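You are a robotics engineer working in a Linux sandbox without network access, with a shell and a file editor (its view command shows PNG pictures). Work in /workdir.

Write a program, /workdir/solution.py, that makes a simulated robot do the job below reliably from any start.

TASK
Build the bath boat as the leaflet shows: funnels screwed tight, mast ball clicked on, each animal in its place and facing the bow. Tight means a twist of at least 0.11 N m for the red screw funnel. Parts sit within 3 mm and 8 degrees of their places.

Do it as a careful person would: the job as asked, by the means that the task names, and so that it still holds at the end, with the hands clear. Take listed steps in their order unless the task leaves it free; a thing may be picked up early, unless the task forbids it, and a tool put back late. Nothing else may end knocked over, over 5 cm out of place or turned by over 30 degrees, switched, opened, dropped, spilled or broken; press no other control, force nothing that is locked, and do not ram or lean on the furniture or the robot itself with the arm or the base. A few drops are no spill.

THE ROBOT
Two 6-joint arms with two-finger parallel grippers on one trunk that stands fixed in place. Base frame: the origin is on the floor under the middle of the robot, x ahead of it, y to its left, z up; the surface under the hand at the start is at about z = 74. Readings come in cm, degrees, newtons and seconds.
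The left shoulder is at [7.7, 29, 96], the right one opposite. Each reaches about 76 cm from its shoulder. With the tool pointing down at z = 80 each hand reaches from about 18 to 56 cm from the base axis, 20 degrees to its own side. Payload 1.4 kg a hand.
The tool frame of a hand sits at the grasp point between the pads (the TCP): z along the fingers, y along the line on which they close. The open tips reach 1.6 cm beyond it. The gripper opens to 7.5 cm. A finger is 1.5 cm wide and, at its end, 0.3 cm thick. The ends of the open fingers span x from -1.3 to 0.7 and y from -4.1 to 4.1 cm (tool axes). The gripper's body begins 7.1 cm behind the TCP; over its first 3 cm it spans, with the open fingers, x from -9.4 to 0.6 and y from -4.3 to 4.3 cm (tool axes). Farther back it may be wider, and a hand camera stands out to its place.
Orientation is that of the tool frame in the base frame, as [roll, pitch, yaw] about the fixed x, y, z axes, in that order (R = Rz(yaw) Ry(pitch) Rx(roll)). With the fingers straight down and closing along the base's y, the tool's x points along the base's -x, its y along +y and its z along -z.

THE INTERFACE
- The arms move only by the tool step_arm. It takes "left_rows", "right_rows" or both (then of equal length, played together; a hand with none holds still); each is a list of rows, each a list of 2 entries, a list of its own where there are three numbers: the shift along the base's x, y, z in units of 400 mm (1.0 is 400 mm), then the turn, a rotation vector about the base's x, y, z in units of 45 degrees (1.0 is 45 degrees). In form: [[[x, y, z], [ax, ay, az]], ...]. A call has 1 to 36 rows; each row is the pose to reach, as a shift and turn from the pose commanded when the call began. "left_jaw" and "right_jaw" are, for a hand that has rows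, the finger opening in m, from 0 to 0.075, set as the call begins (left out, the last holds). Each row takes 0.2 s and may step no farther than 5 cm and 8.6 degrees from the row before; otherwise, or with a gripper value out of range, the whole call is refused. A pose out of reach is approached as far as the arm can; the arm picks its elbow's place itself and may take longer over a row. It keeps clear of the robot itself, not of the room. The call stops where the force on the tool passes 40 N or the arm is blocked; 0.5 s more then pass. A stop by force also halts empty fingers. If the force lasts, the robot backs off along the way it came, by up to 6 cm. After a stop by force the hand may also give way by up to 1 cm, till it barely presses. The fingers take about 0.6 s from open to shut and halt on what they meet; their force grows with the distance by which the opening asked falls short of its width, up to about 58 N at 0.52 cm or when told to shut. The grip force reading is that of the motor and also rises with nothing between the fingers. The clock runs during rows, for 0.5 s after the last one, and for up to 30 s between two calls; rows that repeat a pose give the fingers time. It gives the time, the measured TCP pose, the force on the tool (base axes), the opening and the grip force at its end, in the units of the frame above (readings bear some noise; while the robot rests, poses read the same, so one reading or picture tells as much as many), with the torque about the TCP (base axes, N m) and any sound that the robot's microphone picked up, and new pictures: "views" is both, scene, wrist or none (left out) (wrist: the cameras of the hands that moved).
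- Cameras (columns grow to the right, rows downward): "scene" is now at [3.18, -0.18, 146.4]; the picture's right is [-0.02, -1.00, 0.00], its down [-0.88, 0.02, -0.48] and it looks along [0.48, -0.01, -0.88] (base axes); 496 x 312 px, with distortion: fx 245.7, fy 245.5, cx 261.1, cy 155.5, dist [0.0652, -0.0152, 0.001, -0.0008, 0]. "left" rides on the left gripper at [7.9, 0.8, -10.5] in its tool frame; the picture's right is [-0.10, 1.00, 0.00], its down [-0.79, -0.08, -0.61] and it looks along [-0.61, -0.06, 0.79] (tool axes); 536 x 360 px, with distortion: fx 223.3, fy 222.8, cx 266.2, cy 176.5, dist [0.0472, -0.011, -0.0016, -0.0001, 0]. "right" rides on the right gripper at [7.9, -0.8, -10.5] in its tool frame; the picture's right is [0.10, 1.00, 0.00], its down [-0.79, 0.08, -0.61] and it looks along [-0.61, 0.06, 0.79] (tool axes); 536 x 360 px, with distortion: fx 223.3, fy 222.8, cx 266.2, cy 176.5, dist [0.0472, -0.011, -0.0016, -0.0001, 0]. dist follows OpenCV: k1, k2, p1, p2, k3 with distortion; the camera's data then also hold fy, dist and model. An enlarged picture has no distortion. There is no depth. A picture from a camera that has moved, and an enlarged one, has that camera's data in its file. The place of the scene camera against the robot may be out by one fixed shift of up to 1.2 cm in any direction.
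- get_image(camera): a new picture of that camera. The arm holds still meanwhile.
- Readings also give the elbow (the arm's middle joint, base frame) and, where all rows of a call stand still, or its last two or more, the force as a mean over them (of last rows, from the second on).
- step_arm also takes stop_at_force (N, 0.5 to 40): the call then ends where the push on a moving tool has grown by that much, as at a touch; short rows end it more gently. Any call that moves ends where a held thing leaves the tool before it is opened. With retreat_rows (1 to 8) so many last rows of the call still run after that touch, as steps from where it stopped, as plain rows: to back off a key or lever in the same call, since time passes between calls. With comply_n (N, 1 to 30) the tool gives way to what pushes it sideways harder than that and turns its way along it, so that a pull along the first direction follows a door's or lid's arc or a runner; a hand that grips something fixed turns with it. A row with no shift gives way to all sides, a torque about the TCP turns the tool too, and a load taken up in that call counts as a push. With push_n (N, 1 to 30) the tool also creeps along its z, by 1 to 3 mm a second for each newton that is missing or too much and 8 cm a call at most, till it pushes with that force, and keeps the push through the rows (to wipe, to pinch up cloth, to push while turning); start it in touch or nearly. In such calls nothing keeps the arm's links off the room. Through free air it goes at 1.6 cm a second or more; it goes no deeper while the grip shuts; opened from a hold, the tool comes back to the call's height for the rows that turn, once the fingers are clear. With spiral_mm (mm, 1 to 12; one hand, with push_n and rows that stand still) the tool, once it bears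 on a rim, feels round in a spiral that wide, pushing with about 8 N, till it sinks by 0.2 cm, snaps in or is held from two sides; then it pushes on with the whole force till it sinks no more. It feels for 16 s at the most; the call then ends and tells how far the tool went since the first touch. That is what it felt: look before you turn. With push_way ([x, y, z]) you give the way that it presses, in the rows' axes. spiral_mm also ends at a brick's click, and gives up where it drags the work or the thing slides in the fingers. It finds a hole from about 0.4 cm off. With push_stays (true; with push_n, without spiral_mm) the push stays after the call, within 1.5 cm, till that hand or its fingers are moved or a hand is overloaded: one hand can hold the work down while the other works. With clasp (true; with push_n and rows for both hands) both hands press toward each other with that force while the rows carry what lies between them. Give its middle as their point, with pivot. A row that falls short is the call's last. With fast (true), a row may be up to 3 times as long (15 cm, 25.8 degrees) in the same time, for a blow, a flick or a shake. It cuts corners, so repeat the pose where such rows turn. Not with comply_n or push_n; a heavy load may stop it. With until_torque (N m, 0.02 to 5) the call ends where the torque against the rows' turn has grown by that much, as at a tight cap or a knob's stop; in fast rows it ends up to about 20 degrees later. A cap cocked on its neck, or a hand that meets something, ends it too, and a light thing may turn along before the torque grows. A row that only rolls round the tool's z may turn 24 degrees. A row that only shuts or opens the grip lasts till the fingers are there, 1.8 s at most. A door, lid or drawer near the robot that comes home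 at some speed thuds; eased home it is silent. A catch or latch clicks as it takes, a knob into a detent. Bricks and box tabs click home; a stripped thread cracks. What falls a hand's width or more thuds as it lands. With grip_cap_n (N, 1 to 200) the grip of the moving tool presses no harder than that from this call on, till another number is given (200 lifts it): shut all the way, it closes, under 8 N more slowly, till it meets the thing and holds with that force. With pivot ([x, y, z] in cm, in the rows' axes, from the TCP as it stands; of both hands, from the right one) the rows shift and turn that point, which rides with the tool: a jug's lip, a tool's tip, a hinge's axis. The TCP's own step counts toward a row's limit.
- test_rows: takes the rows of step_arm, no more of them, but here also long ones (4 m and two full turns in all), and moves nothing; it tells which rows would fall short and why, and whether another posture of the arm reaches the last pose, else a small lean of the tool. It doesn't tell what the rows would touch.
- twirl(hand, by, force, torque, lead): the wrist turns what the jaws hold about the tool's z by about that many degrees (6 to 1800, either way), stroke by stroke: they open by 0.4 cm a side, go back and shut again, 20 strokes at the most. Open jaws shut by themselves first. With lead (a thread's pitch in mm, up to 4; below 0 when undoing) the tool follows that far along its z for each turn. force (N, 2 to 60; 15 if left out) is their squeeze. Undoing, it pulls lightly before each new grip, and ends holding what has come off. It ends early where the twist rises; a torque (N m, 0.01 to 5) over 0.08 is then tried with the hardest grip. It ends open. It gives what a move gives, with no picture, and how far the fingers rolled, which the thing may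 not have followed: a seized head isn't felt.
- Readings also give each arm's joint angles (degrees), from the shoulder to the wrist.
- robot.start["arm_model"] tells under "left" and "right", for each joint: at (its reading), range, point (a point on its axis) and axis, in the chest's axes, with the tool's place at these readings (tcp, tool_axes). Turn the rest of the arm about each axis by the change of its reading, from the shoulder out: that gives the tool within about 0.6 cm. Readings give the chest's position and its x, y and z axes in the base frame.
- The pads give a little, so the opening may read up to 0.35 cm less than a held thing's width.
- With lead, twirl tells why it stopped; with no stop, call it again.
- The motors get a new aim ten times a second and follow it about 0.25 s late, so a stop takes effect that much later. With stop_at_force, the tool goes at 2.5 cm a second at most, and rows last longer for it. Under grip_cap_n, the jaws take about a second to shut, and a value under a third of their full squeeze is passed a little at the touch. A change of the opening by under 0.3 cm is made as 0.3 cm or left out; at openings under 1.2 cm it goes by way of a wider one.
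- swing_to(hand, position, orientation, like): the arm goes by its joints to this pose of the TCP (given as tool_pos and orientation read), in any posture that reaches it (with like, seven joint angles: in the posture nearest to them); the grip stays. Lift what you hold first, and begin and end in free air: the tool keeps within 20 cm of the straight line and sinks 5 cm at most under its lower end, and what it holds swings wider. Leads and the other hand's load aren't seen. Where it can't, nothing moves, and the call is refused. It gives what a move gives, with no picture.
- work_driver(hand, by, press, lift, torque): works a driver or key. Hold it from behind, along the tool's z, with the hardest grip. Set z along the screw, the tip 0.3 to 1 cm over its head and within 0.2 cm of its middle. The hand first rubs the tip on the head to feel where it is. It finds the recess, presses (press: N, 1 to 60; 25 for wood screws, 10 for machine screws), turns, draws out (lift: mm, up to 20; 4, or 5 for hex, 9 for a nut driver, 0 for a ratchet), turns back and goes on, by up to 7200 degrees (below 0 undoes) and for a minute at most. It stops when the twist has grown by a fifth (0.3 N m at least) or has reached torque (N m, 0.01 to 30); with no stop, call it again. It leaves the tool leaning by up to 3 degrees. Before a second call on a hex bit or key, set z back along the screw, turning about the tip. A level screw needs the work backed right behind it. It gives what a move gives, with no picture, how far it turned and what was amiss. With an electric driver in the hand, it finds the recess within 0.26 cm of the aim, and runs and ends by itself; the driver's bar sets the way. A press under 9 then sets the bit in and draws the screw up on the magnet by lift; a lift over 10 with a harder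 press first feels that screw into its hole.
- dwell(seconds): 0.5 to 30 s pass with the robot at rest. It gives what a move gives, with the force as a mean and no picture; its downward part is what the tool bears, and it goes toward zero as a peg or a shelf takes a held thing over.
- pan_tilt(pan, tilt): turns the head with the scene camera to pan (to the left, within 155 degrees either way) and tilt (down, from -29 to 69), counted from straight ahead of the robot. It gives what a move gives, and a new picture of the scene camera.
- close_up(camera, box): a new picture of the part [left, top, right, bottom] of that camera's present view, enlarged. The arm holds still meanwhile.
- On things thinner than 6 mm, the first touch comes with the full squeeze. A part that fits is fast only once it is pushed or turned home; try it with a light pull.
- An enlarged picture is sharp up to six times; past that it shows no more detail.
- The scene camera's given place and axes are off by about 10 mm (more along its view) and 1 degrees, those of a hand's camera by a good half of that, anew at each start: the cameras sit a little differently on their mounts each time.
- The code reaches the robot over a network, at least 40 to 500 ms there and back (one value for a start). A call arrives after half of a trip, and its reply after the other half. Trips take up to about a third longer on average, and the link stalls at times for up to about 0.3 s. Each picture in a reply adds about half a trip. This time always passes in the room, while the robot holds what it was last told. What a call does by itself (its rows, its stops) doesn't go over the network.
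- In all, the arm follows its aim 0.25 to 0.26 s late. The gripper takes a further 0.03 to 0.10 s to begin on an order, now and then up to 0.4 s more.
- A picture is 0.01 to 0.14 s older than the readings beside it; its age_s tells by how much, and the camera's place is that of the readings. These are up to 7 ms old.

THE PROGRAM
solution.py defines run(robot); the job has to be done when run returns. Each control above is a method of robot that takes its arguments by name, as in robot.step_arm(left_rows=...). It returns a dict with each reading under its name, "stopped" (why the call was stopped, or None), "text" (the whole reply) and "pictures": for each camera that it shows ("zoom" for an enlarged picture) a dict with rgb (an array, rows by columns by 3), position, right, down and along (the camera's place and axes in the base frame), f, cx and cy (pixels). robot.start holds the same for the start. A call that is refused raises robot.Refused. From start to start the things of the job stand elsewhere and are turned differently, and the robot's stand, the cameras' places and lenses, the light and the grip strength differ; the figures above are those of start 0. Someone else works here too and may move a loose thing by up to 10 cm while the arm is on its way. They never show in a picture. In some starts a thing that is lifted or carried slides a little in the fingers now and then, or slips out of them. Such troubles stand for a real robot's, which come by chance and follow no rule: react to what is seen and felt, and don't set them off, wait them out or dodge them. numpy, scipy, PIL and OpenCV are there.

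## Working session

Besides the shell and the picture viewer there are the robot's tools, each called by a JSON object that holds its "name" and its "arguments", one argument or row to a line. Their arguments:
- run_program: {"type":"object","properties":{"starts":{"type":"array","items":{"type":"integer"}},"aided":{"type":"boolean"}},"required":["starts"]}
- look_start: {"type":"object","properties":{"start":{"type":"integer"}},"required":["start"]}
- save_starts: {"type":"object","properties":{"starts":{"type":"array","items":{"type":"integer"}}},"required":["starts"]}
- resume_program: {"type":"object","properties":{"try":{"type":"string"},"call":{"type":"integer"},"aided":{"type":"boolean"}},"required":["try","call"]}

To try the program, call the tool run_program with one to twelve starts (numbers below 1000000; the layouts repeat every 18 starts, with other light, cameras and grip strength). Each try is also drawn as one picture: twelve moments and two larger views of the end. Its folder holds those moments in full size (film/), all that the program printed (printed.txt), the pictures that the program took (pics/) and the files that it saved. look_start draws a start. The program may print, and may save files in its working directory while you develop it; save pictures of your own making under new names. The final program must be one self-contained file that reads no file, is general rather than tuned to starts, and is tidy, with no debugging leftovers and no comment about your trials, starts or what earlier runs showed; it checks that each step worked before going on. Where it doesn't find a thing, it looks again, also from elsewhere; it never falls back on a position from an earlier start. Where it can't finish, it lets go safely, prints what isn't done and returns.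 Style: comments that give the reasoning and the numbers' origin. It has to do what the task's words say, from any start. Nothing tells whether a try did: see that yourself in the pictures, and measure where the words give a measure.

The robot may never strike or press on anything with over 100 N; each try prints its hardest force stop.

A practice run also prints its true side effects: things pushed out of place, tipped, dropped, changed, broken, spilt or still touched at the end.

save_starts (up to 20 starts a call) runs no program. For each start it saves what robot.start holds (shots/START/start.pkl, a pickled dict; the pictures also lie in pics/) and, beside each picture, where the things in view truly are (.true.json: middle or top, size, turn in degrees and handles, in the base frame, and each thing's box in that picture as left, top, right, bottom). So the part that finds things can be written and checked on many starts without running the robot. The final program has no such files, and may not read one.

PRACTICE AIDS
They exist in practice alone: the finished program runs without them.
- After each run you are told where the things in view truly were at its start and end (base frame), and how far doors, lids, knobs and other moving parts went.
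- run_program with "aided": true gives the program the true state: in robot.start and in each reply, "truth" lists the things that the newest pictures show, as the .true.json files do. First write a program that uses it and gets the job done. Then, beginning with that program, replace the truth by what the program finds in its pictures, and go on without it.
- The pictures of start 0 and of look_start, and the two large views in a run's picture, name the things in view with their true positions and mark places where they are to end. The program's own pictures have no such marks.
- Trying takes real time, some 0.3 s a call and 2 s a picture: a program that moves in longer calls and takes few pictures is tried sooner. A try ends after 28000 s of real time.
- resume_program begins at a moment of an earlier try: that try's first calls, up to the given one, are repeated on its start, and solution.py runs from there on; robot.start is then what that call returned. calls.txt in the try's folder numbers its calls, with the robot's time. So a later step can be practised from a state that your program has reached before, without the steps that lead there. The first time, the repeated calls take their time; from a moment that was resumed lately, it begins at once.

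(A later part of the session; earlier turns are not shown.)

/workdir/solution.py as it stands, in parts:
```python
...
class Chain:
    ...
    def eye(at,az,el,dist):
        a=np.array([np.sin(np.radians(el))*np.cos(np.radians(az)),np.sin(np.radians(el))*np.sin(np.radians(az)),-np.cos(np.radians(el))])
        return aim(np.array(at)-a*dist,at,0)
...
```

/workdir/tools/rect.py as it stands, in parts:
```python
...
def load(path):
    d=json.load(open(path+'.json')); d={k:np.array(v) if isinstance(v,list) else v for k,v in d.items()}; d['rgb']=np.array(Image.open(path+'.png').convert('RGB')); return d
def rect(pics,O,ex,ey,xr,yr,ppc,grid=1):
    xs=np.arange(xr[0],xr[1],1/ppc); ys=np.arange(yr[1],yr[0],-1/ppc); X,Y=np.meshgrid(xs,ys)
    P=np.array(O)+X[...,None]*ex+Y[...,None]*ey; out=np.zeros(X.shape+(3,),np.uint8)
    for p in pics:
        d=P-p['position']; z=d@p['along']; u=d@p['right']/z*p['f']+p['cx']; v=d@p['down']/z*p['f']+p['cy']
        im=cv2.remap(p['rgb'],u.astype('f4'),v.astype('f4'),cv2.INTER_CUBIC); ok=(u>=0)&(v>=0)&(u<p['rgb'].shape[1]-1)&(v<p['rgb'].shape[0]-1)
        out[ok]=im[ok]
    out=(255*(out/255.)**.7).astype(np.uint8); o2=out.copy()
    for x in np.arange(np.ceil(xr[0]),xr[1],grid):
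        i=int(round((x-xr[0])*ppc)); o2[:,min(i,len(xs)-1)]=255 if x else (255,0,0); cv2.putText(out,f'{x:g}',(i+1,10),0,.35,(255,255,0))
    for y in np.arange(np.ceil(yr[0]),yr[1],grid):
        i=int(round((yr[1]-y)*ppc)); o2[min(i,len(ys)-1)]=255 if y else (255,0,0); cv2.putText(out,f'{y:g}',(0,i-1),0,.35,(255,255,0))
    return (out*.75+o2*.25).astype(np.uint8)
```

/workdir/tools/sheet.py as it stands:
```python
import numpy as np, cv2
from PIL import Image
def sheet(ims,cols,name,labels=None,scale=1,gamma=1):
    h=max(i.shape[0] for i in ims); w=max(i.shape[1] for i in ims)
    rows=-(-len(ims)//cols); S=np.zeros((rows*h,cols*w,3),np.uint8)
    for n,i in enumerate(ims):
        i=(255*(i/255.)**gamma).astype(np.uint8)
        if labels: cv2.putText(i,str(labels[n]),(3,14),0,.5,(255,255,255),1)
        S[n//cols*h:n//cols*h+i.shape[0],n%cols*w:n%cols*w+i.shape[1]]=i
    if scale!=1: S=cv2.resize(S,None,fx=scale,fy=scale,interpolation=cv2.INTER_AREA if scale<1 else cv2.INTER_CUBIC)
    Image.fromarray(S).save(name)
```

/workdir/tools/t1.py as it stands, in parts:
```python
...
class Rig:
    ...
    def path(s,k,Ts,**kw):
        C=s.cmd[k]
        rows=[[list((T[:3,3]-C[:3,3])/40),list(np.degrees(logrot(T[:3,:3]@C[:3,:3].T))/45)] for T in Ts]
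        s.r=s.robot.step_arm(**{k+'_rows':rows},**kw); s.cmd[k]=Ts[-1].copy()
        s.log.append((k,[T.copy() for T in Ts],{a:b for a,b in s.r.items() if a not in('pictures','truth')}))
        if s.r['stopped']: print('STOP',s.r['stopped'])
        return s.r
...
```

View /workdir/pics/a.png

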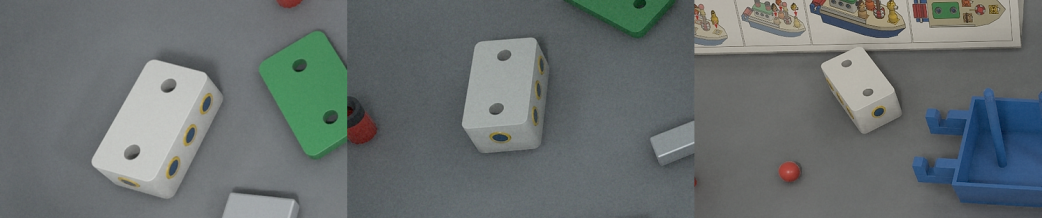

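```bash
cd /workdir
cat > src/10_geom.py <<'EOF'
import itertools
import math

import cv2
import numpy as np

cv2.setNumThreads(1)

TABLE = 74.0   # height of the table top in the base frame (cm)


# --------------------------------------------------------------------------
# Poses: 4 x 4 matrices in cm. Angles given as numbers are degrees.
# --------------------------------------------------------------------------

def rotation(vector):
    return cv2.Rodrigues(np.asarray(vector, float))[0]


def rotation_vector(R):
    v = 0.5 * np.array([R[2, 1] - R[1, 2], R[0, 2] - R[2, 0], R[1, 0] - R[0, 1]])
    sine, cosine = math.sqrt(v @ v), 0.5 * (R[0, 0] + R[1, 1] + R[2, 2] - 1)
    if cosine < -0.99:
        return cv2.Rodrigues(np.ascontiguousarray(R))[0].ravel()
    return v * (math.atan2(sine, cosine) / sine if sine > 1e-9 else 1.0)


def about(axis, degrees):
    return rotation(np.eye(3)['xyz'.index(axis)] * math.radians(degrees))


def pose(p=(0, 0, 0), R=None):
    T = np.eye(4)
    T[:3, 3] = p
    if R is not None:
        T[:3, :3] = R
    return T


def upright(x, y, z, yaw=0.0):
    return pose((x, y, z), about('z', yaw))


def inverse(T):
    return pose(-T[:3, :3].T @ T[:3, 3], T[:3, :3].T)


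def apply(T, points):
    return np.asarray(points, float) @ T[:3, :3].T + T[:3, 3]


def shifted(T, d):
    return pose(T[:3, 3] + d, T[:3, :3])


def raised(T, dz):
    return shifted(T, (0, 0, dz))


def difference(A, B):
    """Shift (cm) and turn (rad) that take pose B to pose A, in their common axes."""
    return np.concatenate([A[:3, 3] - B[:3, 3], rotation_vector(A[:3, :3] @ B[:3, :3].T)])


def nudged(T, d):
    return pose(T[:3, 3] + d[:3], rotation(d[3:]) @ T[:3, :3])


def between(A, B, share):
    return nudged(A, difference(B, A) * share)


def yaw_of(T):
    return math.degrees(math.atan2(T[1, 0], T[0, 0]))


def lean_of(T):
    return math.degrees(math.acos(min(1.0, max(-1.0, T[2, 2]))))


def wrapped(degrees, period=360.0):
    return (degrees + period / 2) % period - period / 2


def length(v):
    return float(np.linalg.norm(v))


def unit(v):
    return v / np.maximum(np.linalg.norm(v, axis=-1, keepdims=True), 1e-12)


def hand_pose(p, yaw=0.0, tilt=0.0):
    """Fingers down, closing level. At yaw 0 the camera is on the robot's side; a positive
    tilt swings the fingertips away from the camera, which adds reach."""
    return pose(p, about('z', yaw) @ about('y', -tilt) @ np.diag([-1.0, 1.0, -1.0]))


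EOF
cat > src/20_mesh.py <<'EOF'
# --------------------------------------------------------------------------
# Shapes: meshes whose outlines and creases are compared with the pictures
# --------------------------------------------------------------------------

# Colours as they look once the table has been made neutral grey (RGB).
PAINTS = {
    'table': (100, 100, 100), 'blue': (38, 78, 128), 'cream': (176, 164, 134),
    'white': (176, 174, 166), 'steel': (150, 150, 150), 'black': (42, 42, 42),
    'red': (150, 40, 34), 'green': (48, 122, 64), 'yellow': (164, 132, 28),
    'orange': (160, 72, 26), 'tan': (148, 112, 68), 'brown': (98, 60, 34),
    'navy': (36, 58, 76), 'shade': (104, 96, 78), 'any': (100, 100, 100)}
PAINT = {name: n for n, name in enumerate(PAINTS)}


def circle(r, x=0.0, y=0.0, n=32):
    a = np.arange(n) * 2 * np.pi / n
    return np.column_stack([x + r * np.cos(a), y + r * np.sin(a)])


def rectangle(dx, dy, x=0.0, y=0.0, radius=0.0):
    signs = [(1, 1), (-1, 1), (-1, -1), (1, -1)]
    if not radius:
        return np.array(signs) * (dx / 2, dy / 2) + (x, y)
    arcs = [circle(radius, sx * (dx / 2 - radius), sy * (dy / 2 - radius), 20)[np.arange(5 * k, 5 * k + 6) % 20]
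            for k, (sx, sy) in enumerate(signs)]
    return np.vstack(arcs) + (x, y)


def level(outline, z):
    return np.column_stack([outline, np.full(len(outline), z)])


class Shape:
    """Faces hide things; edges are what is looked for. Each edge knows the face to its left
    and to its right as seen from outside."""

    def __init__(self):
        self.vertices = np.zeros((0, 3))
        self.triangles = np.zeros((0, 3), int)
        self.face_paint = np.zeros(0, int)
        self.edges = np.zeros((0, 2), int)
        self.normals = np.zeros((0, 2, 3))
        self.paints = np.zeros((0, 2), int)
        self.sharp = np.zeros(0, bool)

    def _add(self, vertices, triangles, face_paint, edges, normals, paints, sharp):
        n = len(self.vertices)
        self.vertices = np.vstack([self.vertices, vertices])
        self.triangles = np.vstack([self.triangles, triangles + n])
        self.face_paint = np.concatenate([self.face_paint, face_paint])
        self.edges = np.vstack([self.edges, edges + n])
        self.normals = np.vstack([self.normals, normals])
        self.paints = np.vstack([self.paints, paints])
        self.sharp = np.concatenate([self.sharp, sharp])
        return self

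    def loft(self, rings, paint, T=None, creases=True):
        """A skin over rings (anticlockwise seen from above, from the bottom up), closed at
        both ends. paint is one name, or one for each band between two rings."""
        rings = np.array(rings, float)
        bands = [paint] * (len(rings) - 1) if isinstance(paint, str) else list(paint)
        bands = np.array([PAINT[name] for name in [bands[0]] + bands + [bands[-1]]])
        ends = [np.broadcast_to(ring.mean(0), (1,) + ring.shape) for ring in (rings[0], rings[-1])]
        V = np.concatenate([ends[0], rings, ends[1]])
        if T is not None:
            V = apply(T, V)
        m, n = V.shape[:2]
        at = np.arange(m * n).reshape(m, n)
        after, W = np.roll(at, -1, 1), np.roll(V, -1, 1)
        area = np.cross(W[1:] - V[:-1], V[1:] - W[:-1])
        N, colour = unit(area), np.repeat(bands[:, None], n, 1)
        triangles = np.concatenate([np.stack([at[:-1], after[:-1], after[1:]], -1)[1:],
                                    np.stack([at[:-1], after[1:], at[1:]], -1)[:-1]]).reshape(-1, 3)
        face_paint = np.concatenate([colour[1:], colour[:-1]]).ravel()
        edges = np.concatenate([np.stack([at[1:-1], after[1:-1]], -1),
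                                np.stack([at[1:-2], at[2:-1]], -1)]).reshape(-1, 2)
        normals = np.concatenate([np.stack([N[1:], N[:-1]], 2),
                                  np.stack([np.roll(N, 1, 1), N], 2)[1:-1]]).reshape(-1, 2, 3)
        paints = np.concatenate([np.stack([colour[1:], colour[:-1]], -1),
                                 np.stack([colour, colour], -1)[1:-1]]).reshape(-1, 2)
        bend = np.sum(normals[:, 0] * normals[:, 1], 1)
        sharp = (creases & (bend < 0.6)) | (paints[:, 0] != paints[:, 1])
        return self._add(V.reshape(-1, 3), triangles, face_paint, edges, normals, paints, sharp)

    def lathe(self, profile, paint, T=None, n=32, creases=True):
        """A body of revolution from (radius, height) pairs."""
        return self.loft([level(circle(max(r, 1e-3), n=n), z) for r, z in profile], paint, T, creases)

    def prism(self, outline, bottom, top, paint, T=None):
        return self.loft([level(outline, bottom), level(outline, top)], paint, T)

    def ball(self, centre, r, paint, n=12):
        a = np.linspace(0, np.pi, n // 2 + 2)
        return self.lathe(np.column_stack([r * np.sin(a), -r * np.cos(a)]), paint, pose(centre), n, False)

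    def mark(self, outline, z, inside, outside, T=None):
        """A closed line on a flat face: the rim of a hole or of a painted patch."""
        T = np.eye(4) if T is None else T
        n = len(outline)
        edges = np.column_stack([np.arange(n), np.roll(np.arange(n), -1)])
        return self._add(apply(T, level(outline, z)), np.zeros((0, 3), int), np.zeros(0, int), edges,
                         np.tile(T[:3, 2], (n, 2, 1)), np.tile([PAINT[inside], PAINT[outside]], (n, 1)),
                         np.ones(n, bool))


EOF
cat > src/40_vision.py <<'EOF'
# --------------------------------------------------------------------------
# Fitting shapes to pictures
# --------------------------------------------------------------------------

def spread(shift=0.0, turn=0.0):
    """Covariance of a pose from standard deviations (cm, degrees), one or three of each."""
    sd = np.concatenate([np.broadcast_to(shift, 3), np.radians(np.broadcast_to(turn, 3))])
    return np.diag(np.maximum(sd, 1e-5) ** 2)


class Frame:
    """A pose relative to a parent. A fit may change it if it has a covariance (in the
    parent's axes); a thing is a frame that has a shape."""

    def __init__(self, local, parent=None, doubt=None, shape=None, name=''):
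        self.local, self.parent, self.doubt = local.copy(), parent, doubt
        self.shape, self.name = shape, name

    @property
    def T(self):
        return self.local if self.parent is None else self.parent.T @ self.local

    def lineage(self):
        return [self] + ([] if self.parent is None else self.parent.lineage())


def colour_features(rgb):
    """Log brightness and two chroma axes (red-green, yellow-blue) that ignore the lighting."""
    r, g, b = rgb[..., 0], rgb[..., 1], rgb[..., 2]
    grey = (r + g + b) / 3 + 8
    return np.stack([0.6 * np.log(grey), (r - g) / grey * 0.71, (r + g - 2 * b) / grey * 0.41], -1)


PAINT_FEATURES = colour_features(np.array(list(PAINTS.values()), np.float32))


def paint_match(features, paint):
    """0 to 1: how well the chroma suits the paint. Gloss and shade change the saturation
    much more than the hue, so the saturation is judged more loosely."""
    wanted = PAINT_FEATURES[paint][..., 1:]
    strength = np.linalg.norm(wanted, axis=-1)
    way = unit(wanted)
    along = features[..., 1] * way[..., 0] + features[..., 2] * way[..., 1]
    across = features[..., 1] * way[..., 1] - features[..., 2] * way[..., 0]
    off = np.where(strength < 0.01, np.hypot(features[..., 1], features[..., 2]), across)
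    return np.exp(-0.5 * (((along - strength) / (0.07 + 0.33 * strength)) ** 2
                          + (off / (0.07 + 0.08 * strength)) ** 2))


class Picture:
    """An undistorted, colour-balanced picture whose camera rides on a frame."""

    def __init__(self, data, frame, balance):
        rgb = data['rgb'].astype(np.float32)
        self.f, self.centre = float(data['f']), np.array([data['cx'], data['cy']], float)
        if data.get('dist') is not None:
            ideal = np.array([[self.f, 0, data['cx']], [0, self.f, data['cy']], [0, 0, 1]])
            real = ideal.copy()
            real[1, 1] = data.get('fy', self.f)
            maps = cv2.initUndistortRectifyMap(real, np.array(data['dist'], float), None, ideal,
                                               rgb.shape[1::-1], cv2.CV_32FC1)
            rgb = cv2.remap(rgb, *maps, cv2.INTER_CUBIC, borderMode=cv2.BORDER_REPLICATE)
        self.rgb = cv2.GaussianBlur(np.clip(rgb, 0, 255) * balance.astype(np.float32), (0, 0), 0.7)
        self.size = np.array(rgb.shape[1::-1])
        self.frame = frame

    def pixels(self, points):
        """Pixels of points given in the camera's axes."""
        return points[..., :2] / np.maximum(points[..., 2:], 0.5) * self.f + self.centre

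    def project(self, points):
        return self.pixels(apply(inverse(self.frame.T), points))

    def on_plane(self, pixel, z):
        T = self.frame.T
        pixel = np.asarray(pixel, float)
        way = np.concatenate([(pixel - self.centre) / self.f, np.ones(pixel.shape[:-1] + (1,))], -1) @ T[:3, :3].T
        return T[:3, 3] + way * (z - T[2, 3]) / np.minimum(way[..., 2:], -1e-3)

    def colours(self, pixels):
        pixels = pixels.astype(np.float32)
        return cv2.remap(self.rgb, pixels[..., 0], pixels[..., 1], cv2.INTER_LINEAR,
                         borderMode=cv2.BORDER_REPLICATE)


def camera_pose(data):
    u, _, v = np.linalg.svd(np.column_stack([data['right'], data['down'], data['along']]))
    return pose(data['position'], u @ v)


def colour_balance(rgb):
    """Channel gains that make the many nearly grey pixels (table, walls) truly grey."""
    pixels = rgb[::3, ::3].reshape(-1, 3).astype(float)
    pixels = pixels[(pixels.mean(1) > 50) & (np.ptp(pixels, axis=1) < 0.3 * pixels.mean(1))]
    return 1 / np.median(pixels / pixels.mean(1, keepdims=True), 0) if len(pixels) else np.ones(3)


def cast(picture, things, pixels):
    """All the front faces that cover these pixels: pixel index, depth, paint, thing index."""
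    view = inverse(picture.frame.T)
    hits = [(np.zeros(0, int), np.zeros(0), np.zeros(0, int), np.zeros(0, int))]
    low, high = pixels.min(0), pixels.max(0)
    for number, thing in enumerate(things):
        V = apply(view @ thing.T, thing.shape.vertices)
        P = picture.pixels(V)
        if np.any(P.min(0) > high) or np.any(P.max(0) < low):
            continue
        corners, depth = P[thing.shape.triangles], V[thing.shape.triangles, 2]
        u, v = corners[:, 1] - corners[:, 0], corners[:, 2] - corners[:, 0]
        area = u[:, 0] * v[:, 1] - u[:, 1] * v[:, 0]
        a, b = corners.min(1), corners.max(1)
        front = np.flatnonzero((area < -1e-6) & (depth.min(1) > 1) & (a < high).all(1) & (b > low).all(1))
        near = np.flatnonzero((pixels > P.min(0)).all(1) & (pixels < P.max(0)).all(1))
        x, y = pixels[near, :1], pixels[near, 1:]
        i, k = np.nonzero((x >= a[front, 0]) & (x <= b[front, 0]) & (y >= a[front, 1]) & (y <= b[front, 1]))
        i, k = near[i], front[k]
        d = pixels[i] - corners[k, 0]
        s = (d[:, 0] * v[k, 1] - d[:, 1] * v[k, 0]) / area[k]
        t = (u[k, 0] * d[:, 1] - u[k, 1] * d[:, 0]) / area[k]
        inside = (s >= 0) & (t >= 0) & (s + t <= 1)
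        i, k, s, t = i[inside], k[inside], s[inside], t[inside]
        z = 1 / ((1 - s - t) / depth[k, 0] + s / depth[k, 1] + t / depth[k, 2])
        hits.append((i, z, thing.shape.face_paint[k], np.full(len(i), number)))
    return [np.concatenate(column) for column in zip(*hits)]


def nearest_paint(count, index, depth, paint):
    result = np.full(count, PAINT['table'])
    order = np.argsort(-depth)
    result[index[order]] = paint[order]
    return result


class Outline:
    """Points on the visible edges of one thing in one picture, and where they were found."""

    def __init__(self, picture, thing, scenery, most=260):
        self.picture, self.thing = picture, thing
        shape, T = thing.shape, inverse(picture.frame.T) @ thing.T
        ends = apply(T, shape.vertices)[shape.edges]
        facing = np.einsum('efk,ek->ef', shape.normals @ T[:3, :3].T, unit(ends[:, 0]))
        front = facing < 0
        crease = shape.sharp & (facing.max(1) < -0.12)
        border = (front[:, 0] != front[:, 1]) | (shape.sharp & front.any(1) & (facing.min(1) < -0.12) & ~crease
                                                 & (np.ptp(facing, axis=1) > 1e-6))
        P = picture.pixels(ends)
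        chosen = np.flatnonzero((crease | border) & (ends[:, :, 2].min(1) > 1)
                                & (P.max(1) > 0).all(1) & (P.min(1) < picture.size).all(1))
        spans = np.linalg.norm(P[chosen, 1] - P[chosen, 0], axis=1)
        total = np.concatenate([[0], np.cumsum(spans)])
        stations = np.arange(1.5, total[-1], max(3.0, total[-1] / (8 * most)))
        k = np.searchsorted(total, stations) - 1
        edge, share = chosen[k], (stations - total[k]) / spans[k]
        points = ends[edge, 0] + share[:, None] * (ends[edge, 1] - ends[edge, 0])
        pixels = picture.pixels(points)
        keep = np.flatnonzero((pixels > 4).all(1) & (pixels < picture.size - 5).all(1))
        keep = keep[np.linspace(0, len(keep) - 1, min(len(keep), 2 * most)).astype(int)]
        edge, share, points, pixels = edge[keep], share[keep], points[keep], pixels[keep]
        way = unit(P[edge, 1] - P[edge, 0])
        # The normal points from the better-seen face (inside) to what lies beyond the edge.
        first = facing[edge, 0] <= facing[edge, 1]
        normal = np.column_stack([-way[:, 1], way[:, 0]]) * np.where(first, 1, -1)[:, None]
        inside = shape.paints[edge, np.where(first, 0, 1)]
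        outside = shape.paints[edge, np.where(first, 1, 0)]
        n = len(edge)
        hidden = np.zeros(n, bool)
        if n:
            probes = np.vstack([pixels + 0.3 * normal, pixels + 2.5 * normal, pixels - 2.5 * normal])
            i, z, paint, owner = cast(picture, scenery, probes)
            own = owner == scenery.index(thing)
            margin = np.where(own, 0.06, 0.1) + np.where(i < n, 1.5, 9) * z / picture.f
            hidden[i[(z < points[i % n, 2] - margin) & ((i < n) | ~own)] % n] = True
            beyond = (i >= n) & (i < 2 * n)
            outside = np.where(crease[edge], outside, nearest_paint(n, i[beyond] - n, z[beyond], paint[beyond]))
        keep = ~hidden & (inside != PAINT['any'])
        self.edge, self.share, self.normal = edge[keep], share[keep], normal[keep]
        self.inside, self.outside = inside[keep], outside[keep]
        self.points = apply(inverse(T), points[keep])
        self.faint = self.inside == self.outside
        self.found, self.weight = pixels[keep], np.zeros(keep.sum())

    def search(self, reach):
        """Look along each normal for the step that best suits the paints on its two sides."""
        if not len(self.points):
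            return
        pixels = self.picture.project(apply(self.thing.T, self.points))
        t = np.arange(-reach - 3, reach + 4, dtype=float)
        line = pixels[:, None] + t[None, :, None] * self.normal[:, None]
        beside = self.normal[:, None, ::-1] * (1, -1)
        rgb = sum(self.picture.colours(line + k * beside) for k in (-1, 0, 1)) / 3
        features = colour_features(rgb)
        step = features[:, 2:-4] - features[:, 4:-2]
        size = np.linalg.norm(step, axis=2)
        expected = (PAINT_FEATURES[self.inside] - PAINT_FEATURES[self.outside]) * (0.5, 1, 1)
        agreement = np.einsum('ntk,nk->nt', step, unit(expected))
        score = np.where(self.faint[:, None], size, np.maximum(agreement, 0) + 0.15 * size)
        score = score / (score + np.where(self.faint, 0.04, 0.1)[:, None])
        score *= 0.08 + paint_match(features[:, :-6], self.inside[:, None])
        score *= 0.35 + 0.65 * paint_match(features[:, 6:], self.outside[:, None])
        score *= np.exp(-0.5 * (t[3:-3] / (1.2 * reach)) ** 2)
        # The edge itself is at the nearest peak of the plain gradient: chroma would bias it.
        gradient = np.linalg.norm(rgb[:, 2:] - rgb[:, :-2], axis=2)
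        rows = np.arange(len(pixels))
        best = score.argmax(1)
        quality = score[rows, best]
        k = best + 1 + np.stack([gradient[rows, best + j] for j in (1, 2, 3)]).argmax(0)
        a, b, c = gradient[rows, k - 1], gradient[rows, k], gradient[rows, k + 1]
        offset = t[k + 1] + np.clip(0.5 * (a - c) / np.minimum(a - 2 * b + c, -1e-6), -0.6, 0.6)
        self.found = pixels + offset[:, None] * self.normal
        self.weight = np.clip((quality - 0.12) / 0.35, 0, 1) * ((b >= a) & (b >= c))
        self.weight *= np.where(self.faint, 0.5 if reach <= 5 else 0.1, 1.0)

    def residuals(self):
        """Pixels from each point to its edge, the points, and how a shift of them tells on it."""
        world = apply(self.thing.T, self.points)
        C = self.picture.frame.T
        X = apply(inverse(C), world)
        r = np.sum((self.found - self.picture.pixels(X)) * self.normal, 1)
        slope = np.column_stack([self.normal, -np.sum(self.normal * X[:, :2], 1) / X[:, 2]])
        return r, world, slope * (self.picture.f / X[:, 2:]) @ C[:3, :3].T

    def tolerance(self):
        """Pixels by which a true edge may be off: noise, and 0.15 mm of error in the shape."""
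        distance = length(self.thing.T[:3, 3] - self.picture.frame.T[:3, 3])
        return math.hypot(0.45, 0.015 * self.picture.f / distance)


class Fit:
    """Moves all doubtful frames till the things' edges lie on those of the pictures."""

    def __init__(self, pictures, things, others=(), reaches=(12, 6, 3), most=260):
        scenery = list(things) + [other for other in others if other not in things]
        frames = [f for item in list(things) + [p.frame for p in pictures] for f in item.lineage()]
        self.free = [f for f in dict.fromkeys(frames) if f.doubt is not None]
        self.prior = [f.local.copy() for f in self.free]
        for reach in reaches:
            self.outlines = [Outline(p, thing, scenery, most) for p in pictures for thing in things]
            self.outlines = [outline for outline in self.outlines if len(outline.points) > 3]
            for repeat in range(2):
                for outline in self.outlines:
                    outline.search(int(reach))
                for scale in (1.0, 0.5, 0.3)[repeat:]:
                    self._step(reach * scale)

    def equations(self, outline, width):
        r, world, slope = outline.residuals()
        sigma = outline.tolerance()
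        weight = outline.weight / (1 + (r / max(width * 0.6, 1.3 * sigma)) ** 2) ** 2
        # Errors along an outline are shared, so it counts as 40 independent points at most.
        weight *= min(1.0, 40 / len(r)) / sigma ** 2
        J = np.zeros((len(r), 6 * len(self.free)))
        of_thing, of_camera = outline.thing.lineage(), outline.picture.frame.lineage()
        for n, frame in enumerate(self.free):
            sign = (frame in of_thing) - (frame in of_camera)
            if sign:
                axes = np.eye(3) if frame.parent is None else frame.parent.T[:3, :3]
                J[:, 6 * n:6 * n + 3] = sign * slope @ axes
                J[:, 6 * n + 3:6 * n + 6] = sign * np.cross(world - frame.T[:3, 3], slope) @ axes
        return J, r, weight

    def prior_equations(self):
        H, g = np.zeros((6 * len(self.free),) * 2), np.zeros(6 * len(self.free))
        for n, (frame, prior) in enumerate(zip(self.free, self.prior)):
            block = slice(6 * n, 6 * n + 6)
            H[block, block] = np.linalg.inv(frame.doubt)
            g[block] = H[block, block] @ difference(prior, frame.local)
        return H, g

    def _step(self, width):
        H, g = self.prior_equations()
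        for outline in self.outlines:
            J, r, weight = self.equations(outline, width)
            H += J.T @ (J * weight[:, None])
            g += J.T @ (r * weight)
        self.information = H
        for frame, d in zip(self.free, np.linalg.solve(H, g).reshape(-1, 6)):
            frame.local = nudged(frame.local, d)

    def doubt(self, frame):
        n = 6 * self.free.index(frame)
        return np.linalg.inv(self.information)[n:n + 6, n:n + 6]

    def support(self, thing):
        """The share of the thing's clear edges that were found in place, and their number."""
        good = count = 0.0
        for outline in self.outlines:
            if outline.thing is thing:
                worth = np.where(outline.faint, 0.15, 1.0)
                close = np.abs(outline.residuals()[0]) < 2.5 * outline.tolerance()
                good += np.sum(worth * (close & (outline.weight > 0.2)))
                count += worth.sum()
        return good / max(count, 8.0), count


EOF
cat > src/dev_models.py <<'EOF'
P0=dict(
 dx1=2.9,dx2=7.45,dy2=5.25,dx3=11.3,dy3=3.2,post0=-10.25,post1=-4.85,hole=.58,anx=.05,any=2.8,frame=3.1,sock=1.93,mastx=4.8,mastr=1.46,girx=9.75,
 rail0=-13.9,rail1=2.4,railin=5.3,railout=5.9,
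 hH=4.6,hb0=-14.,hby=4.9,hbx1=2.,hbx2=6.,hby2=4.3,hbx3=9.,hby3=2.6,hbx4=11.5,wall=.4,walltip=.55,floor=.4,postr=.5,tipr=.28,tiph=.3,
 bry0=2.75,bry1=3.95,brz0=1.2,brz1=3.9,slotx=-16.5,slotw=.47,slotz=2.3,cham=.25,chamz=.3,crx=1.5,crl=5.2,crw=2.4,crt=.3,crs=1.4,crz=1.2,
 cabl=8.6,cabw=5.0,cabr=.6,porz=2.2,porx=2.7,porr=.8,porr2=.58,roofr=.8,roofl=9.6,roofw=5.8,
 barl=5.,barw=2.2,barh=1.6,
 whr=2.4,whw=5.,whrim=2.15,whrimin=1.8,whrimt=.3,wht=.3,whz=2.1,axr=.4,whin=.6,
 fr=1.1,ftr=1.13,fz=2.6,fin=.8,ballr=.95,ballz=.85,
 mr=1.4,mz=1.4,mr1=.5,mz1=8.7,mr2=.38,mtr=.15,mtz=12.4,
 buR=1.12,bur=.58,buz=.6,
 pr0=1.,pz0=.5,pr1=.7,pri=.4,pfx=3.8,pfz0=1.2,pfz1=2.95,pfz2=1.4,pft=.18,
 pl=1.8,plz=1.,peg=.85,b0r=.95,b0z=1.,b1r=1.3,b1z=1.4,b2r=1.4,b2z=1.9,b3r=1.38,b3z=2.7,b4r=1.15,b4z=3.3,b5r=.85,b5z=3.7,g4r=1.1,g4z=3.4,g5r=.8,g5z=3.7,g6r=.68,g6z=5.9,
 h0r=.9,h1r=1.2,h1z=.35,h2r=1.36,h2z=.8,h3r=1.4,h3z=1.3,h4r=1.3,h4z=1.85,h5r=1.0,h5z=2.35,h6r=.55,h6z=2.65,h7z=2.75,
 eyx=1.15,eyy=.5,eyz=1.85,eyr=.14,
 fmz=1.25,fmr0=.6,fmr1=.2,fmx=2.2,fnx=2.25,fnz=1.25,fnr=.17,fey=.75,fez=2.2,fer=.42,fey1=.85,fez1=3.4,fex=0.,
 gmz=1.2,gmr0=.62,gmr1=.5,gmx=2.1,gnx=2.05,gnz=1.4,gnr=.15,gey=1.0,gez=2.4,ger=.3,ghy=.4,ghz=3.3,ghr=.2,ghs=.12,
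 lmz=1.2,lmr0=.62,lmr1=.52,lmx=1.65,lnx=1.6,lnz=1.4,lnr=.15,ley=.85,lez=2.45,ler=.3,lex=.3,max=-.15,maz=1.85,mar=1.75,mar2=1.5,mat=.5,
)
def boat_outline(half):
    half=np.array(half,float)
    return np.vstack([half*(1,-1),half[-2::-1]])
FORWARD=about('y',90)
def build(p,which=None):
    class Q: pass
    q=Q(); q.__dict__.update(p); S={}
    top=boat_outline([(-14,6),(q.dx1,6),(q.dx2,q.dy2),(q.dx3,q.dy3),(14,0)])
    def deck():
        s=Shape().prism(top,0,1.6,'cream')
        for sy in(1,-1): s.prism(rectangle(q.rail1-q.rail0,q.railout-q.railin,(q.rail0+q.rail1)/2,sy*(q.railin+q.railout)/2),1.6,2.78,'white')
        for x in(q.post0,q.post1): s.mark(circle(q.hole,x),1.6,'shade','cream')
        s.mark(circle(q.mastr,q.mastx),1.6,'shade','cream')
        for x,y,c in((q.anx,q.any,'orange'),(q.anx,-q.any,'tan'),(q.girx,0,'yellow')):
            s.mark(rectangle(q.frame,q.frame,x,y),1.6,c,'cream').mark(rectangle(q.sock,q.sock,x,y),1.6,'shade',c)
        return s
    def hull():
        bot=boat_outline([(q.hb0,q.hby),(q.hbx1,q.hby),(q.hbx2,q.hby2),(q.hbx3,q.hby3),(q.hbx4,0)])
        w=q.wall; inset=boat_outline([(w,-w),(-.08*w,-w),(-.33*w,-.96*w),(-.65*w,-.8*w),(-q.walltip,0)])
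        s=Shape().loft([level(bot,0),level(top,q.hH),level(top+inset,q.hH),level(bot+inset,q.floor)],'blue')
        s.sharp[3*9:4*9]=False
        for x in(q.post0,q.post1): s.lathe([(q.postr,q.floor-.2),(q.postr,12.3-q.tiph),(q.tipr,12.3)],'blue',pose((x,0,0)),24)
        side=pose(R=about('x',90))
        for y0,y1 in((q.bry0,q.bry1),(-q.bry1,-q.bry0)):
            a,b=q.slotx-q.slotw,q.slotx+q.slotw
            s.prism(np.array([(-18.5,q.brz0),(-14,q.brz0),(-14,q.slotz),(-18.5,q.slotz)]),y0,y1,'blue',side)
            s.prism(np.array([(-18.5,q.slotz),(a,q.slotz),(a,q.brz1-q.chamz),(a-q.cham,q.brz1),(-18.5,q.brz1)]),y0,y1,'blue',side)
            s.prism(np.array([(b,q.slotz),(-14,q.slotz),(-14,q.brz1),(b+q.cham,q.brz1),(b,q.brz1-q.chamz)]),y0,y1,'blue',side)
        for sx in(1,-1):
            s.prism(rectangle(q.crt,q.crw+2*q.crt,q.crx+sx*(q.crl+q.crt)/2),q.floor,q.crz,'blue')
            for sy in(1,-1): s.prism(rectangle(q.crs,q.crt,q.crx+sx*(q.crl-q.crs)/2,sy*(q.crw+q.crt)/2),q.floor,q.crz,'blue')
        return s
    def cabin():
        s=Shape().prism(rectangle(q.cabl,q.cabw,radius=q.cabr),0,4,'white')
        for x in(-2.7,2.7): s.mark(circle(q.hole,x),4,'shade','white')
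        for yaw,d,xs in((0,q.cabl/2,[0]),(180,q.cabl/2,[0]),(90,q.cabw/2,[-q.porx,0,q.porx]),(-90,q.cabw/2,[-q.porx,0,q.porx])):
            T=upright(0,0,q.porz,yaw)@pose(R=FORWARD)
            for x in xs: s.mark(circle(q.porr,0,x,24),d+.04,'yellow','white',T).mark(circle(q.porr2,0,x,24),d+.08,'navy','yellow',T)
        return s
    def roof():
        s=Shape().prism(rectangle(q.roofl,q.roofw,radius=q.roofr),0,1,'green')
        for x in(-2.7,2.7): s.mark(circle(q.hole,x),1,'green','green')
        return s
    def bar(): return Shape().prism(rectangle(q.barl,q.barw,radius=.12),0,q.barh,'steel')
    def wheel():
        T=pose((0,0,q.whz),about('x',90)); s=Shape().lathe([(q.axr-.1,-4.3),(q.axr,-4.2),(q.axr,4.2),(q.axr-.1,4.3)],'white',T,20)
        s.lathe([(q.whin,-q.whw/2),(q.whin,q.whw/2)],'red',T,12)
        for k in range(6): s.prism(rectangle(q.whr-.4,q.wht,q.whr/2+.2),-q.whw/2,q.whw/2,'red',T@upright(0,0,0,60*k))
        for z in(-q.whw/2,q.whw/2-q.whrimt): ring(s,[(q.whrimin,z),(q.whrim,z),(q.whrim,z+q.whrimt),(q.whrimin,z+q.whrimt)],'red',T)
        return s
    def ring(s,profile,paint,T=None,creases=True):
        n0=len(s.triangles); m=len(profile); 
        s.lathe(list(profile)+[profile[0]],paint,T,32,creases)
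        keep=np.ones(len(s.triangles),bool); keep[n0+m*32:n0+(m+2)*32]=False
        s.triangles=s.triangles[keep]; s.face_paint=s.face_paint[keep]; return s
    def funnel(): return Shape().lathe([(q.fr,0),(q.fr,q.fz),(q.ftr,q.fz+.001),(q.ftr,3.6),(q.fin,3.6)],['red','black','black','black'])
    def ball():
        a=np.linspace(np.arccos(min(.99,q.ballz/q.ballr)),np.pi,14)
        return Shape().lathe(np.column_stack([q.ballr*np.sin(a),q.ballz-q.ballr*np.cos(a)]),'red',creases=False)
    def mast(): return Shape().lathe([(q.mr,0),(q.mr,q.mz),(q.mr1,q.mz),(q.mr1,q.mz1),(q.mr2,q.mz1),(q.mr2,q.mtz),(q.mtr,12.7)],'brown')
    def buoy():
        a=np.arange(16)*np.pi/8
        return ring(Shape(),list(np.column_stack([q.buR+q.bur*np.sin(a),.6-q.buz*np.cos(a)])),'stripes',creases=False)
    def pennant():
        s=Shape().lathe([(q.pr0,0),(q.pr0,q.pz0),(q.pr1,q.pz0),(q.pr1,3),(q.pri,3),(q.pri,1)],'yellow')
        return s.prism(np.array([(-q.pfx,q.pfz0),(-.6,q.pfz2),(-.6,q.pfz1),(-q.pfx,q.pfz0+.1)]),-q.pft/2,q.pft/2,'yellow',pose(R=about('x',90)))
    def body(c,neck,h):
        prof=[(q.b0r,q.b0z),(q.b1r,q.b1z),(q.b2r,q.b2z),(q.b3r,q.b3z)]+neck
        s=Shape().prism(rectangle(q.pl,q.pl),0,q.plz,c).lathe(prof,c,creases=False)
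        return s.prism(rectangle(q.peg,q.peg),neck[-1][1],h,c)
    short=[(q.b4r,q.b4z),(q.b5r,q.b5z)]
    def head(c,k):
        g=lambda n:p[k+n]
        s=Shape().lathe([(q.h0r,0),(q.h1r,q.h1z),(q.h2r,q.h2z),(q.h3r,q.h3z),(q.h4r,q.h4z),(q.h5r,q.h5z),(q.h6r,q.h6z),(0,q.h7z)],c,creases=False)
        s.lathe([(g('mr0'),1.15),(g('mr1'),g('mx'))],'white',pose((0,0,g('mz')),FORWARD),20,False).ball((g('nx'),0,g('nz')),g('nr'),'black')
        for sy in(1,-1):
            s.ball((q.eyx,sy*q.eyy,q.eyz),q.eyr,'black')
            if k=='f': s.loft([level(circle(q.fer,q.fex,sy*q.fey,12),q.fez),level(circle(.05,q.fex,sy*q.fey1,12),q.fez1)],c,creases=False)
            if k=='g': s.ball((0,sy*q.gey,q.gez),q.ger,c).ball((0,sy*q.ghy,q.ghz),q.ghr,'brown').prism(circle(q.ghs,0,sy*q.ghy,10),2.5,q.ghz,c)
            if k=='l': s.ball((q.lex,sy*q.ley,q.lez),q.ler,c)
        if k=='l': s.prism(circle(1,n=24)*np.tile([q.mar,q.mar2],12)[:,None],-q.mat/2,q.mat/2,'brown',pose((q.max,0,q.maz),FORWARD))
        return s
    B=dict(deck=deck,hull=hull,cabin=cabin,roof=roof,ballast=bar,wheel=wheel,funnel=funnel,ball=ball,mast=mast,buoy=buoy,pennant=pennant)
    B.update({'fox body':lambda:body('orange',short,4.7),'lion body':lambda:body('tan',short,4.7),'giraffe body':lambda:body('yellow',[(q.g4r,q.g4z),(q.g5r,q.g5z),(q.g6r,q.g6z)],6.9),
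      'fox head':lambda:head('orange','f'),'giraffe head':lambda:head('yellow','g'),'lion head':lambda:head('tan','l')})
    return {k:f() for k,f in B.items() if which is None or k in which}
NAMES={'blue boat hull':'hull','steel ballast bar':'ballast','red paddle wheel':'wheel','cream boat deck':'deck','white boat cabin':'cabin','green cabin roof':'roof','brown boat mast':'mast','striped lifebuoy':'buoy','yellow pennant':'pennant','red screw funnel':'funnel','red mast ball':'ball'}
OFFS={'hull':-2.25,'pennant':-1.4,'fox head':.5,'giraffe head':.4,'lion head':.15}
def true_pose(t):
    n=NAMES.get(t['name'],t['name']); return n,upright(t['centre'][0],t['centre'][1],74,t['yaw'])@pose((-OFFS.get(n,0),0,0))
def draw(pic,outlines,zoom=1,gamma=.7):
    im=(255*(np.clip(pic.rgb,0,255)/255)**gamma).astype(np.uint8)
    if zoom!=1: im=cv2.resize(im,None,fx=zoom,fy=zoom,interpolation=cv2.INTER_CUBIC)
    for o in outlines:
        if o.picture is not pic: continue
        px=pic.project(apply(o.thing.T,o.points)); r=o.residuals()[0]; ok=(abs(r)<2.5*o.tolerance())&(o.weight>.2)
        for (u,v),k in zip((px+.5)*zoom,ok):
            u,v=int(u),int(v); im[max(v-(zoom>1),0):v+1,max(u-(zoom>1),0):u+1]=(0,255,0) if k else (255,0,255)
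    return im
EOF
python3 - <<'EOF'
import re
p='/workdir/src/20_mesh.py'; s=open(p).read()
s=s.replace("'shade': (104, 96, 78), 'any'","'shade': (104, 96, 78), 'stripes': (170, 110, 104), 'any'")
open(p,'w').write(s)
p='/workdir/src/40_vision.py'; s=open(p).read()
s=s.replace("""    return np.exp(-0.5 * (((along - strength) / (0.07 + 0.33 * strength)) ** 2
                          + (off / (0.07 + 0.08 * strength)) ** 2))""","""    loose = np.where(paint == PAINT['stripes'], 0.6, 0.07 + 0.33 * strength)
    return np.exp(-0.5 * (((along - strength) / loose) ** 2 + (off / (0.07 + 0.08 * strength)) ** 2))""")
s=s.replace("""        agreement = np.einsum('ntk,nk->nt', step, unit(expected))
""","""        agreement = np.einsum('ntk,nk->nt', step, unit(expected))
        striped = (self.inside == PAINT['stripes']) | (self.outside == PAINT['stripes'])
        agreement[striped] = np.maximum(agreement[striped], 0.5 * size[striped])
""")
open(p,'w').write(s)
EOF
cat > tools/lib.py <<'EOF'
import sys,pickle,json,time,glob,os
os.environ.setdefault('OPENBLAS_NUM_THREADS','1')
sys.path.insert(0,'/workdir/tools')
from sheet import sheet
for f in ['10_geom','20_mesh','40_vision','dev_models']: exec(compile(open(f'/workdir/src/{f}.py').read(),f,'exec'))
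np.set_printoptions(precision=2,suppress=True,linewidth=170)
from scipy.spatial.transform import Rotation as Rot
def read(r,s): return pose(r[s+'_tool_pos'],Rot.from_euler('xyz',r[s+'_orientation'],degrees=True).as_matrix())
def truth(n):
    th={}
    for c in ['scene','left','right']:
        for t in json.load(open(f'/workdir/shots/{n}/pics/000_{c}.true.json'))['things']: th[(t['name'],tuple(t['centre']))]=t
    return list(th.values())
EOF
cat > tools/t4.py <<'EOF'
from lib import *
S=build(P0); print({k:len(s.triangles) for k,s in S.items()})
log,shots,st=pickle.load(open('runs/006_start2/data.pkl','rb'))
bal={c:colour_balance(st['pictures'][c]['rgb']) for c in st['pictures']}; print(bal)
things=[Frame(T,shape=S[n],name=n) for n,T in map(true_pose,truth(2))]
ims=[]
for s in [s for s in shots if s['tag']=='cal'][::3][:9]:
    C=camera_pose(s); cam=Frame(C,doubt=spread(1,3)); pic=Picture(s,cam,bal[s['cam']])
    t0=time.time(); big=[t for t in things if t.name in('deck','hull')]
    F=Fit([pic],big,things,(20,12,6,3)); d=difference(cam.T,C)
    print(s['cam'],d[:3],np.degrees(C[:3,:3].T@d[3:]),[np.round(F.support(t),2) for t in big],round(time.time()-t0,2))
    F=Fit([pic],things,(),(3,))
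    ims.append(draw(pic,F.outlines))
sheet(ims,3,'pics/a.png')
EOF
python3 tools/t4.py
```

```text
{'deck': 68, 'hull': 568, 'cabin': 96, 'roof': 96, 'ballast': 96, 'wheel': 816, 'funnel': 320, 'ball': 896, 'mast': 448, 'buoy': 1024, 'pennant': 400, 'fox body': 416, 'lion body': 416, 'giraffe body': 480, 'fox head': 1264, 'giraffe head': 2016, 'lion head': 1648}
{'scene': array([1.03, 0.99, 0.97]), 'right': array([1.04, 0.99, 0.97]), 'left': array([1.04, 0.99, 0.98])}
left [ 0.81 -0.51 -0.34] [-0.21  0.83  1.96] [array([  0.47, 188.95]), array([  0.84, 279.4 ])] 0.06
left [ 0.08 -1.07 -0.04] [1.6  0.42 1.91] [array([  0.49, 177.7 ]), array([  0.71, 450.7 ])] 0.07
left [ 0.34 -0.81 -0.31] [0.6  0.27 1.86] [array([  0.57, 186.  ]), array([  0.83, 338.55])] 0.06
left [ 0.18 -1.06 -0.17] [1.38 0.38 1.88] [array([  0.57, 180.45]), array([  0.76, 469.05])] 0.07
left [ 0.32 -0.77 -0.38] [1.02 0.64 1.54] [array([  0.58, 195.6 ]), array([  0.85, 446.35])] 0.06
right [ 0.5  -0.39  1.11] [ 1.76 -0.61 -0.36] [array([  0.46, 174.4 ]), array([  0.77, 447.65])] 0.07
right [ 0.19 -0.85  0.85] [1.64 0.05 0.39] [array([  0.47, 169.6 ]), array([  0.87, 461.1 ])] 0.06
right [-0.27 -0.15  0.28] [-0.49 -1.8  -1.89] [array([  0.48, 185.15]), array([  0.76, 385.45])] 0.06
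right [ 0.14 -0.72  0.48] [0.45 0.73 1.08] [array([  0.77, 179.05]), array([  0.81, 435.8 ])] 0.06
```

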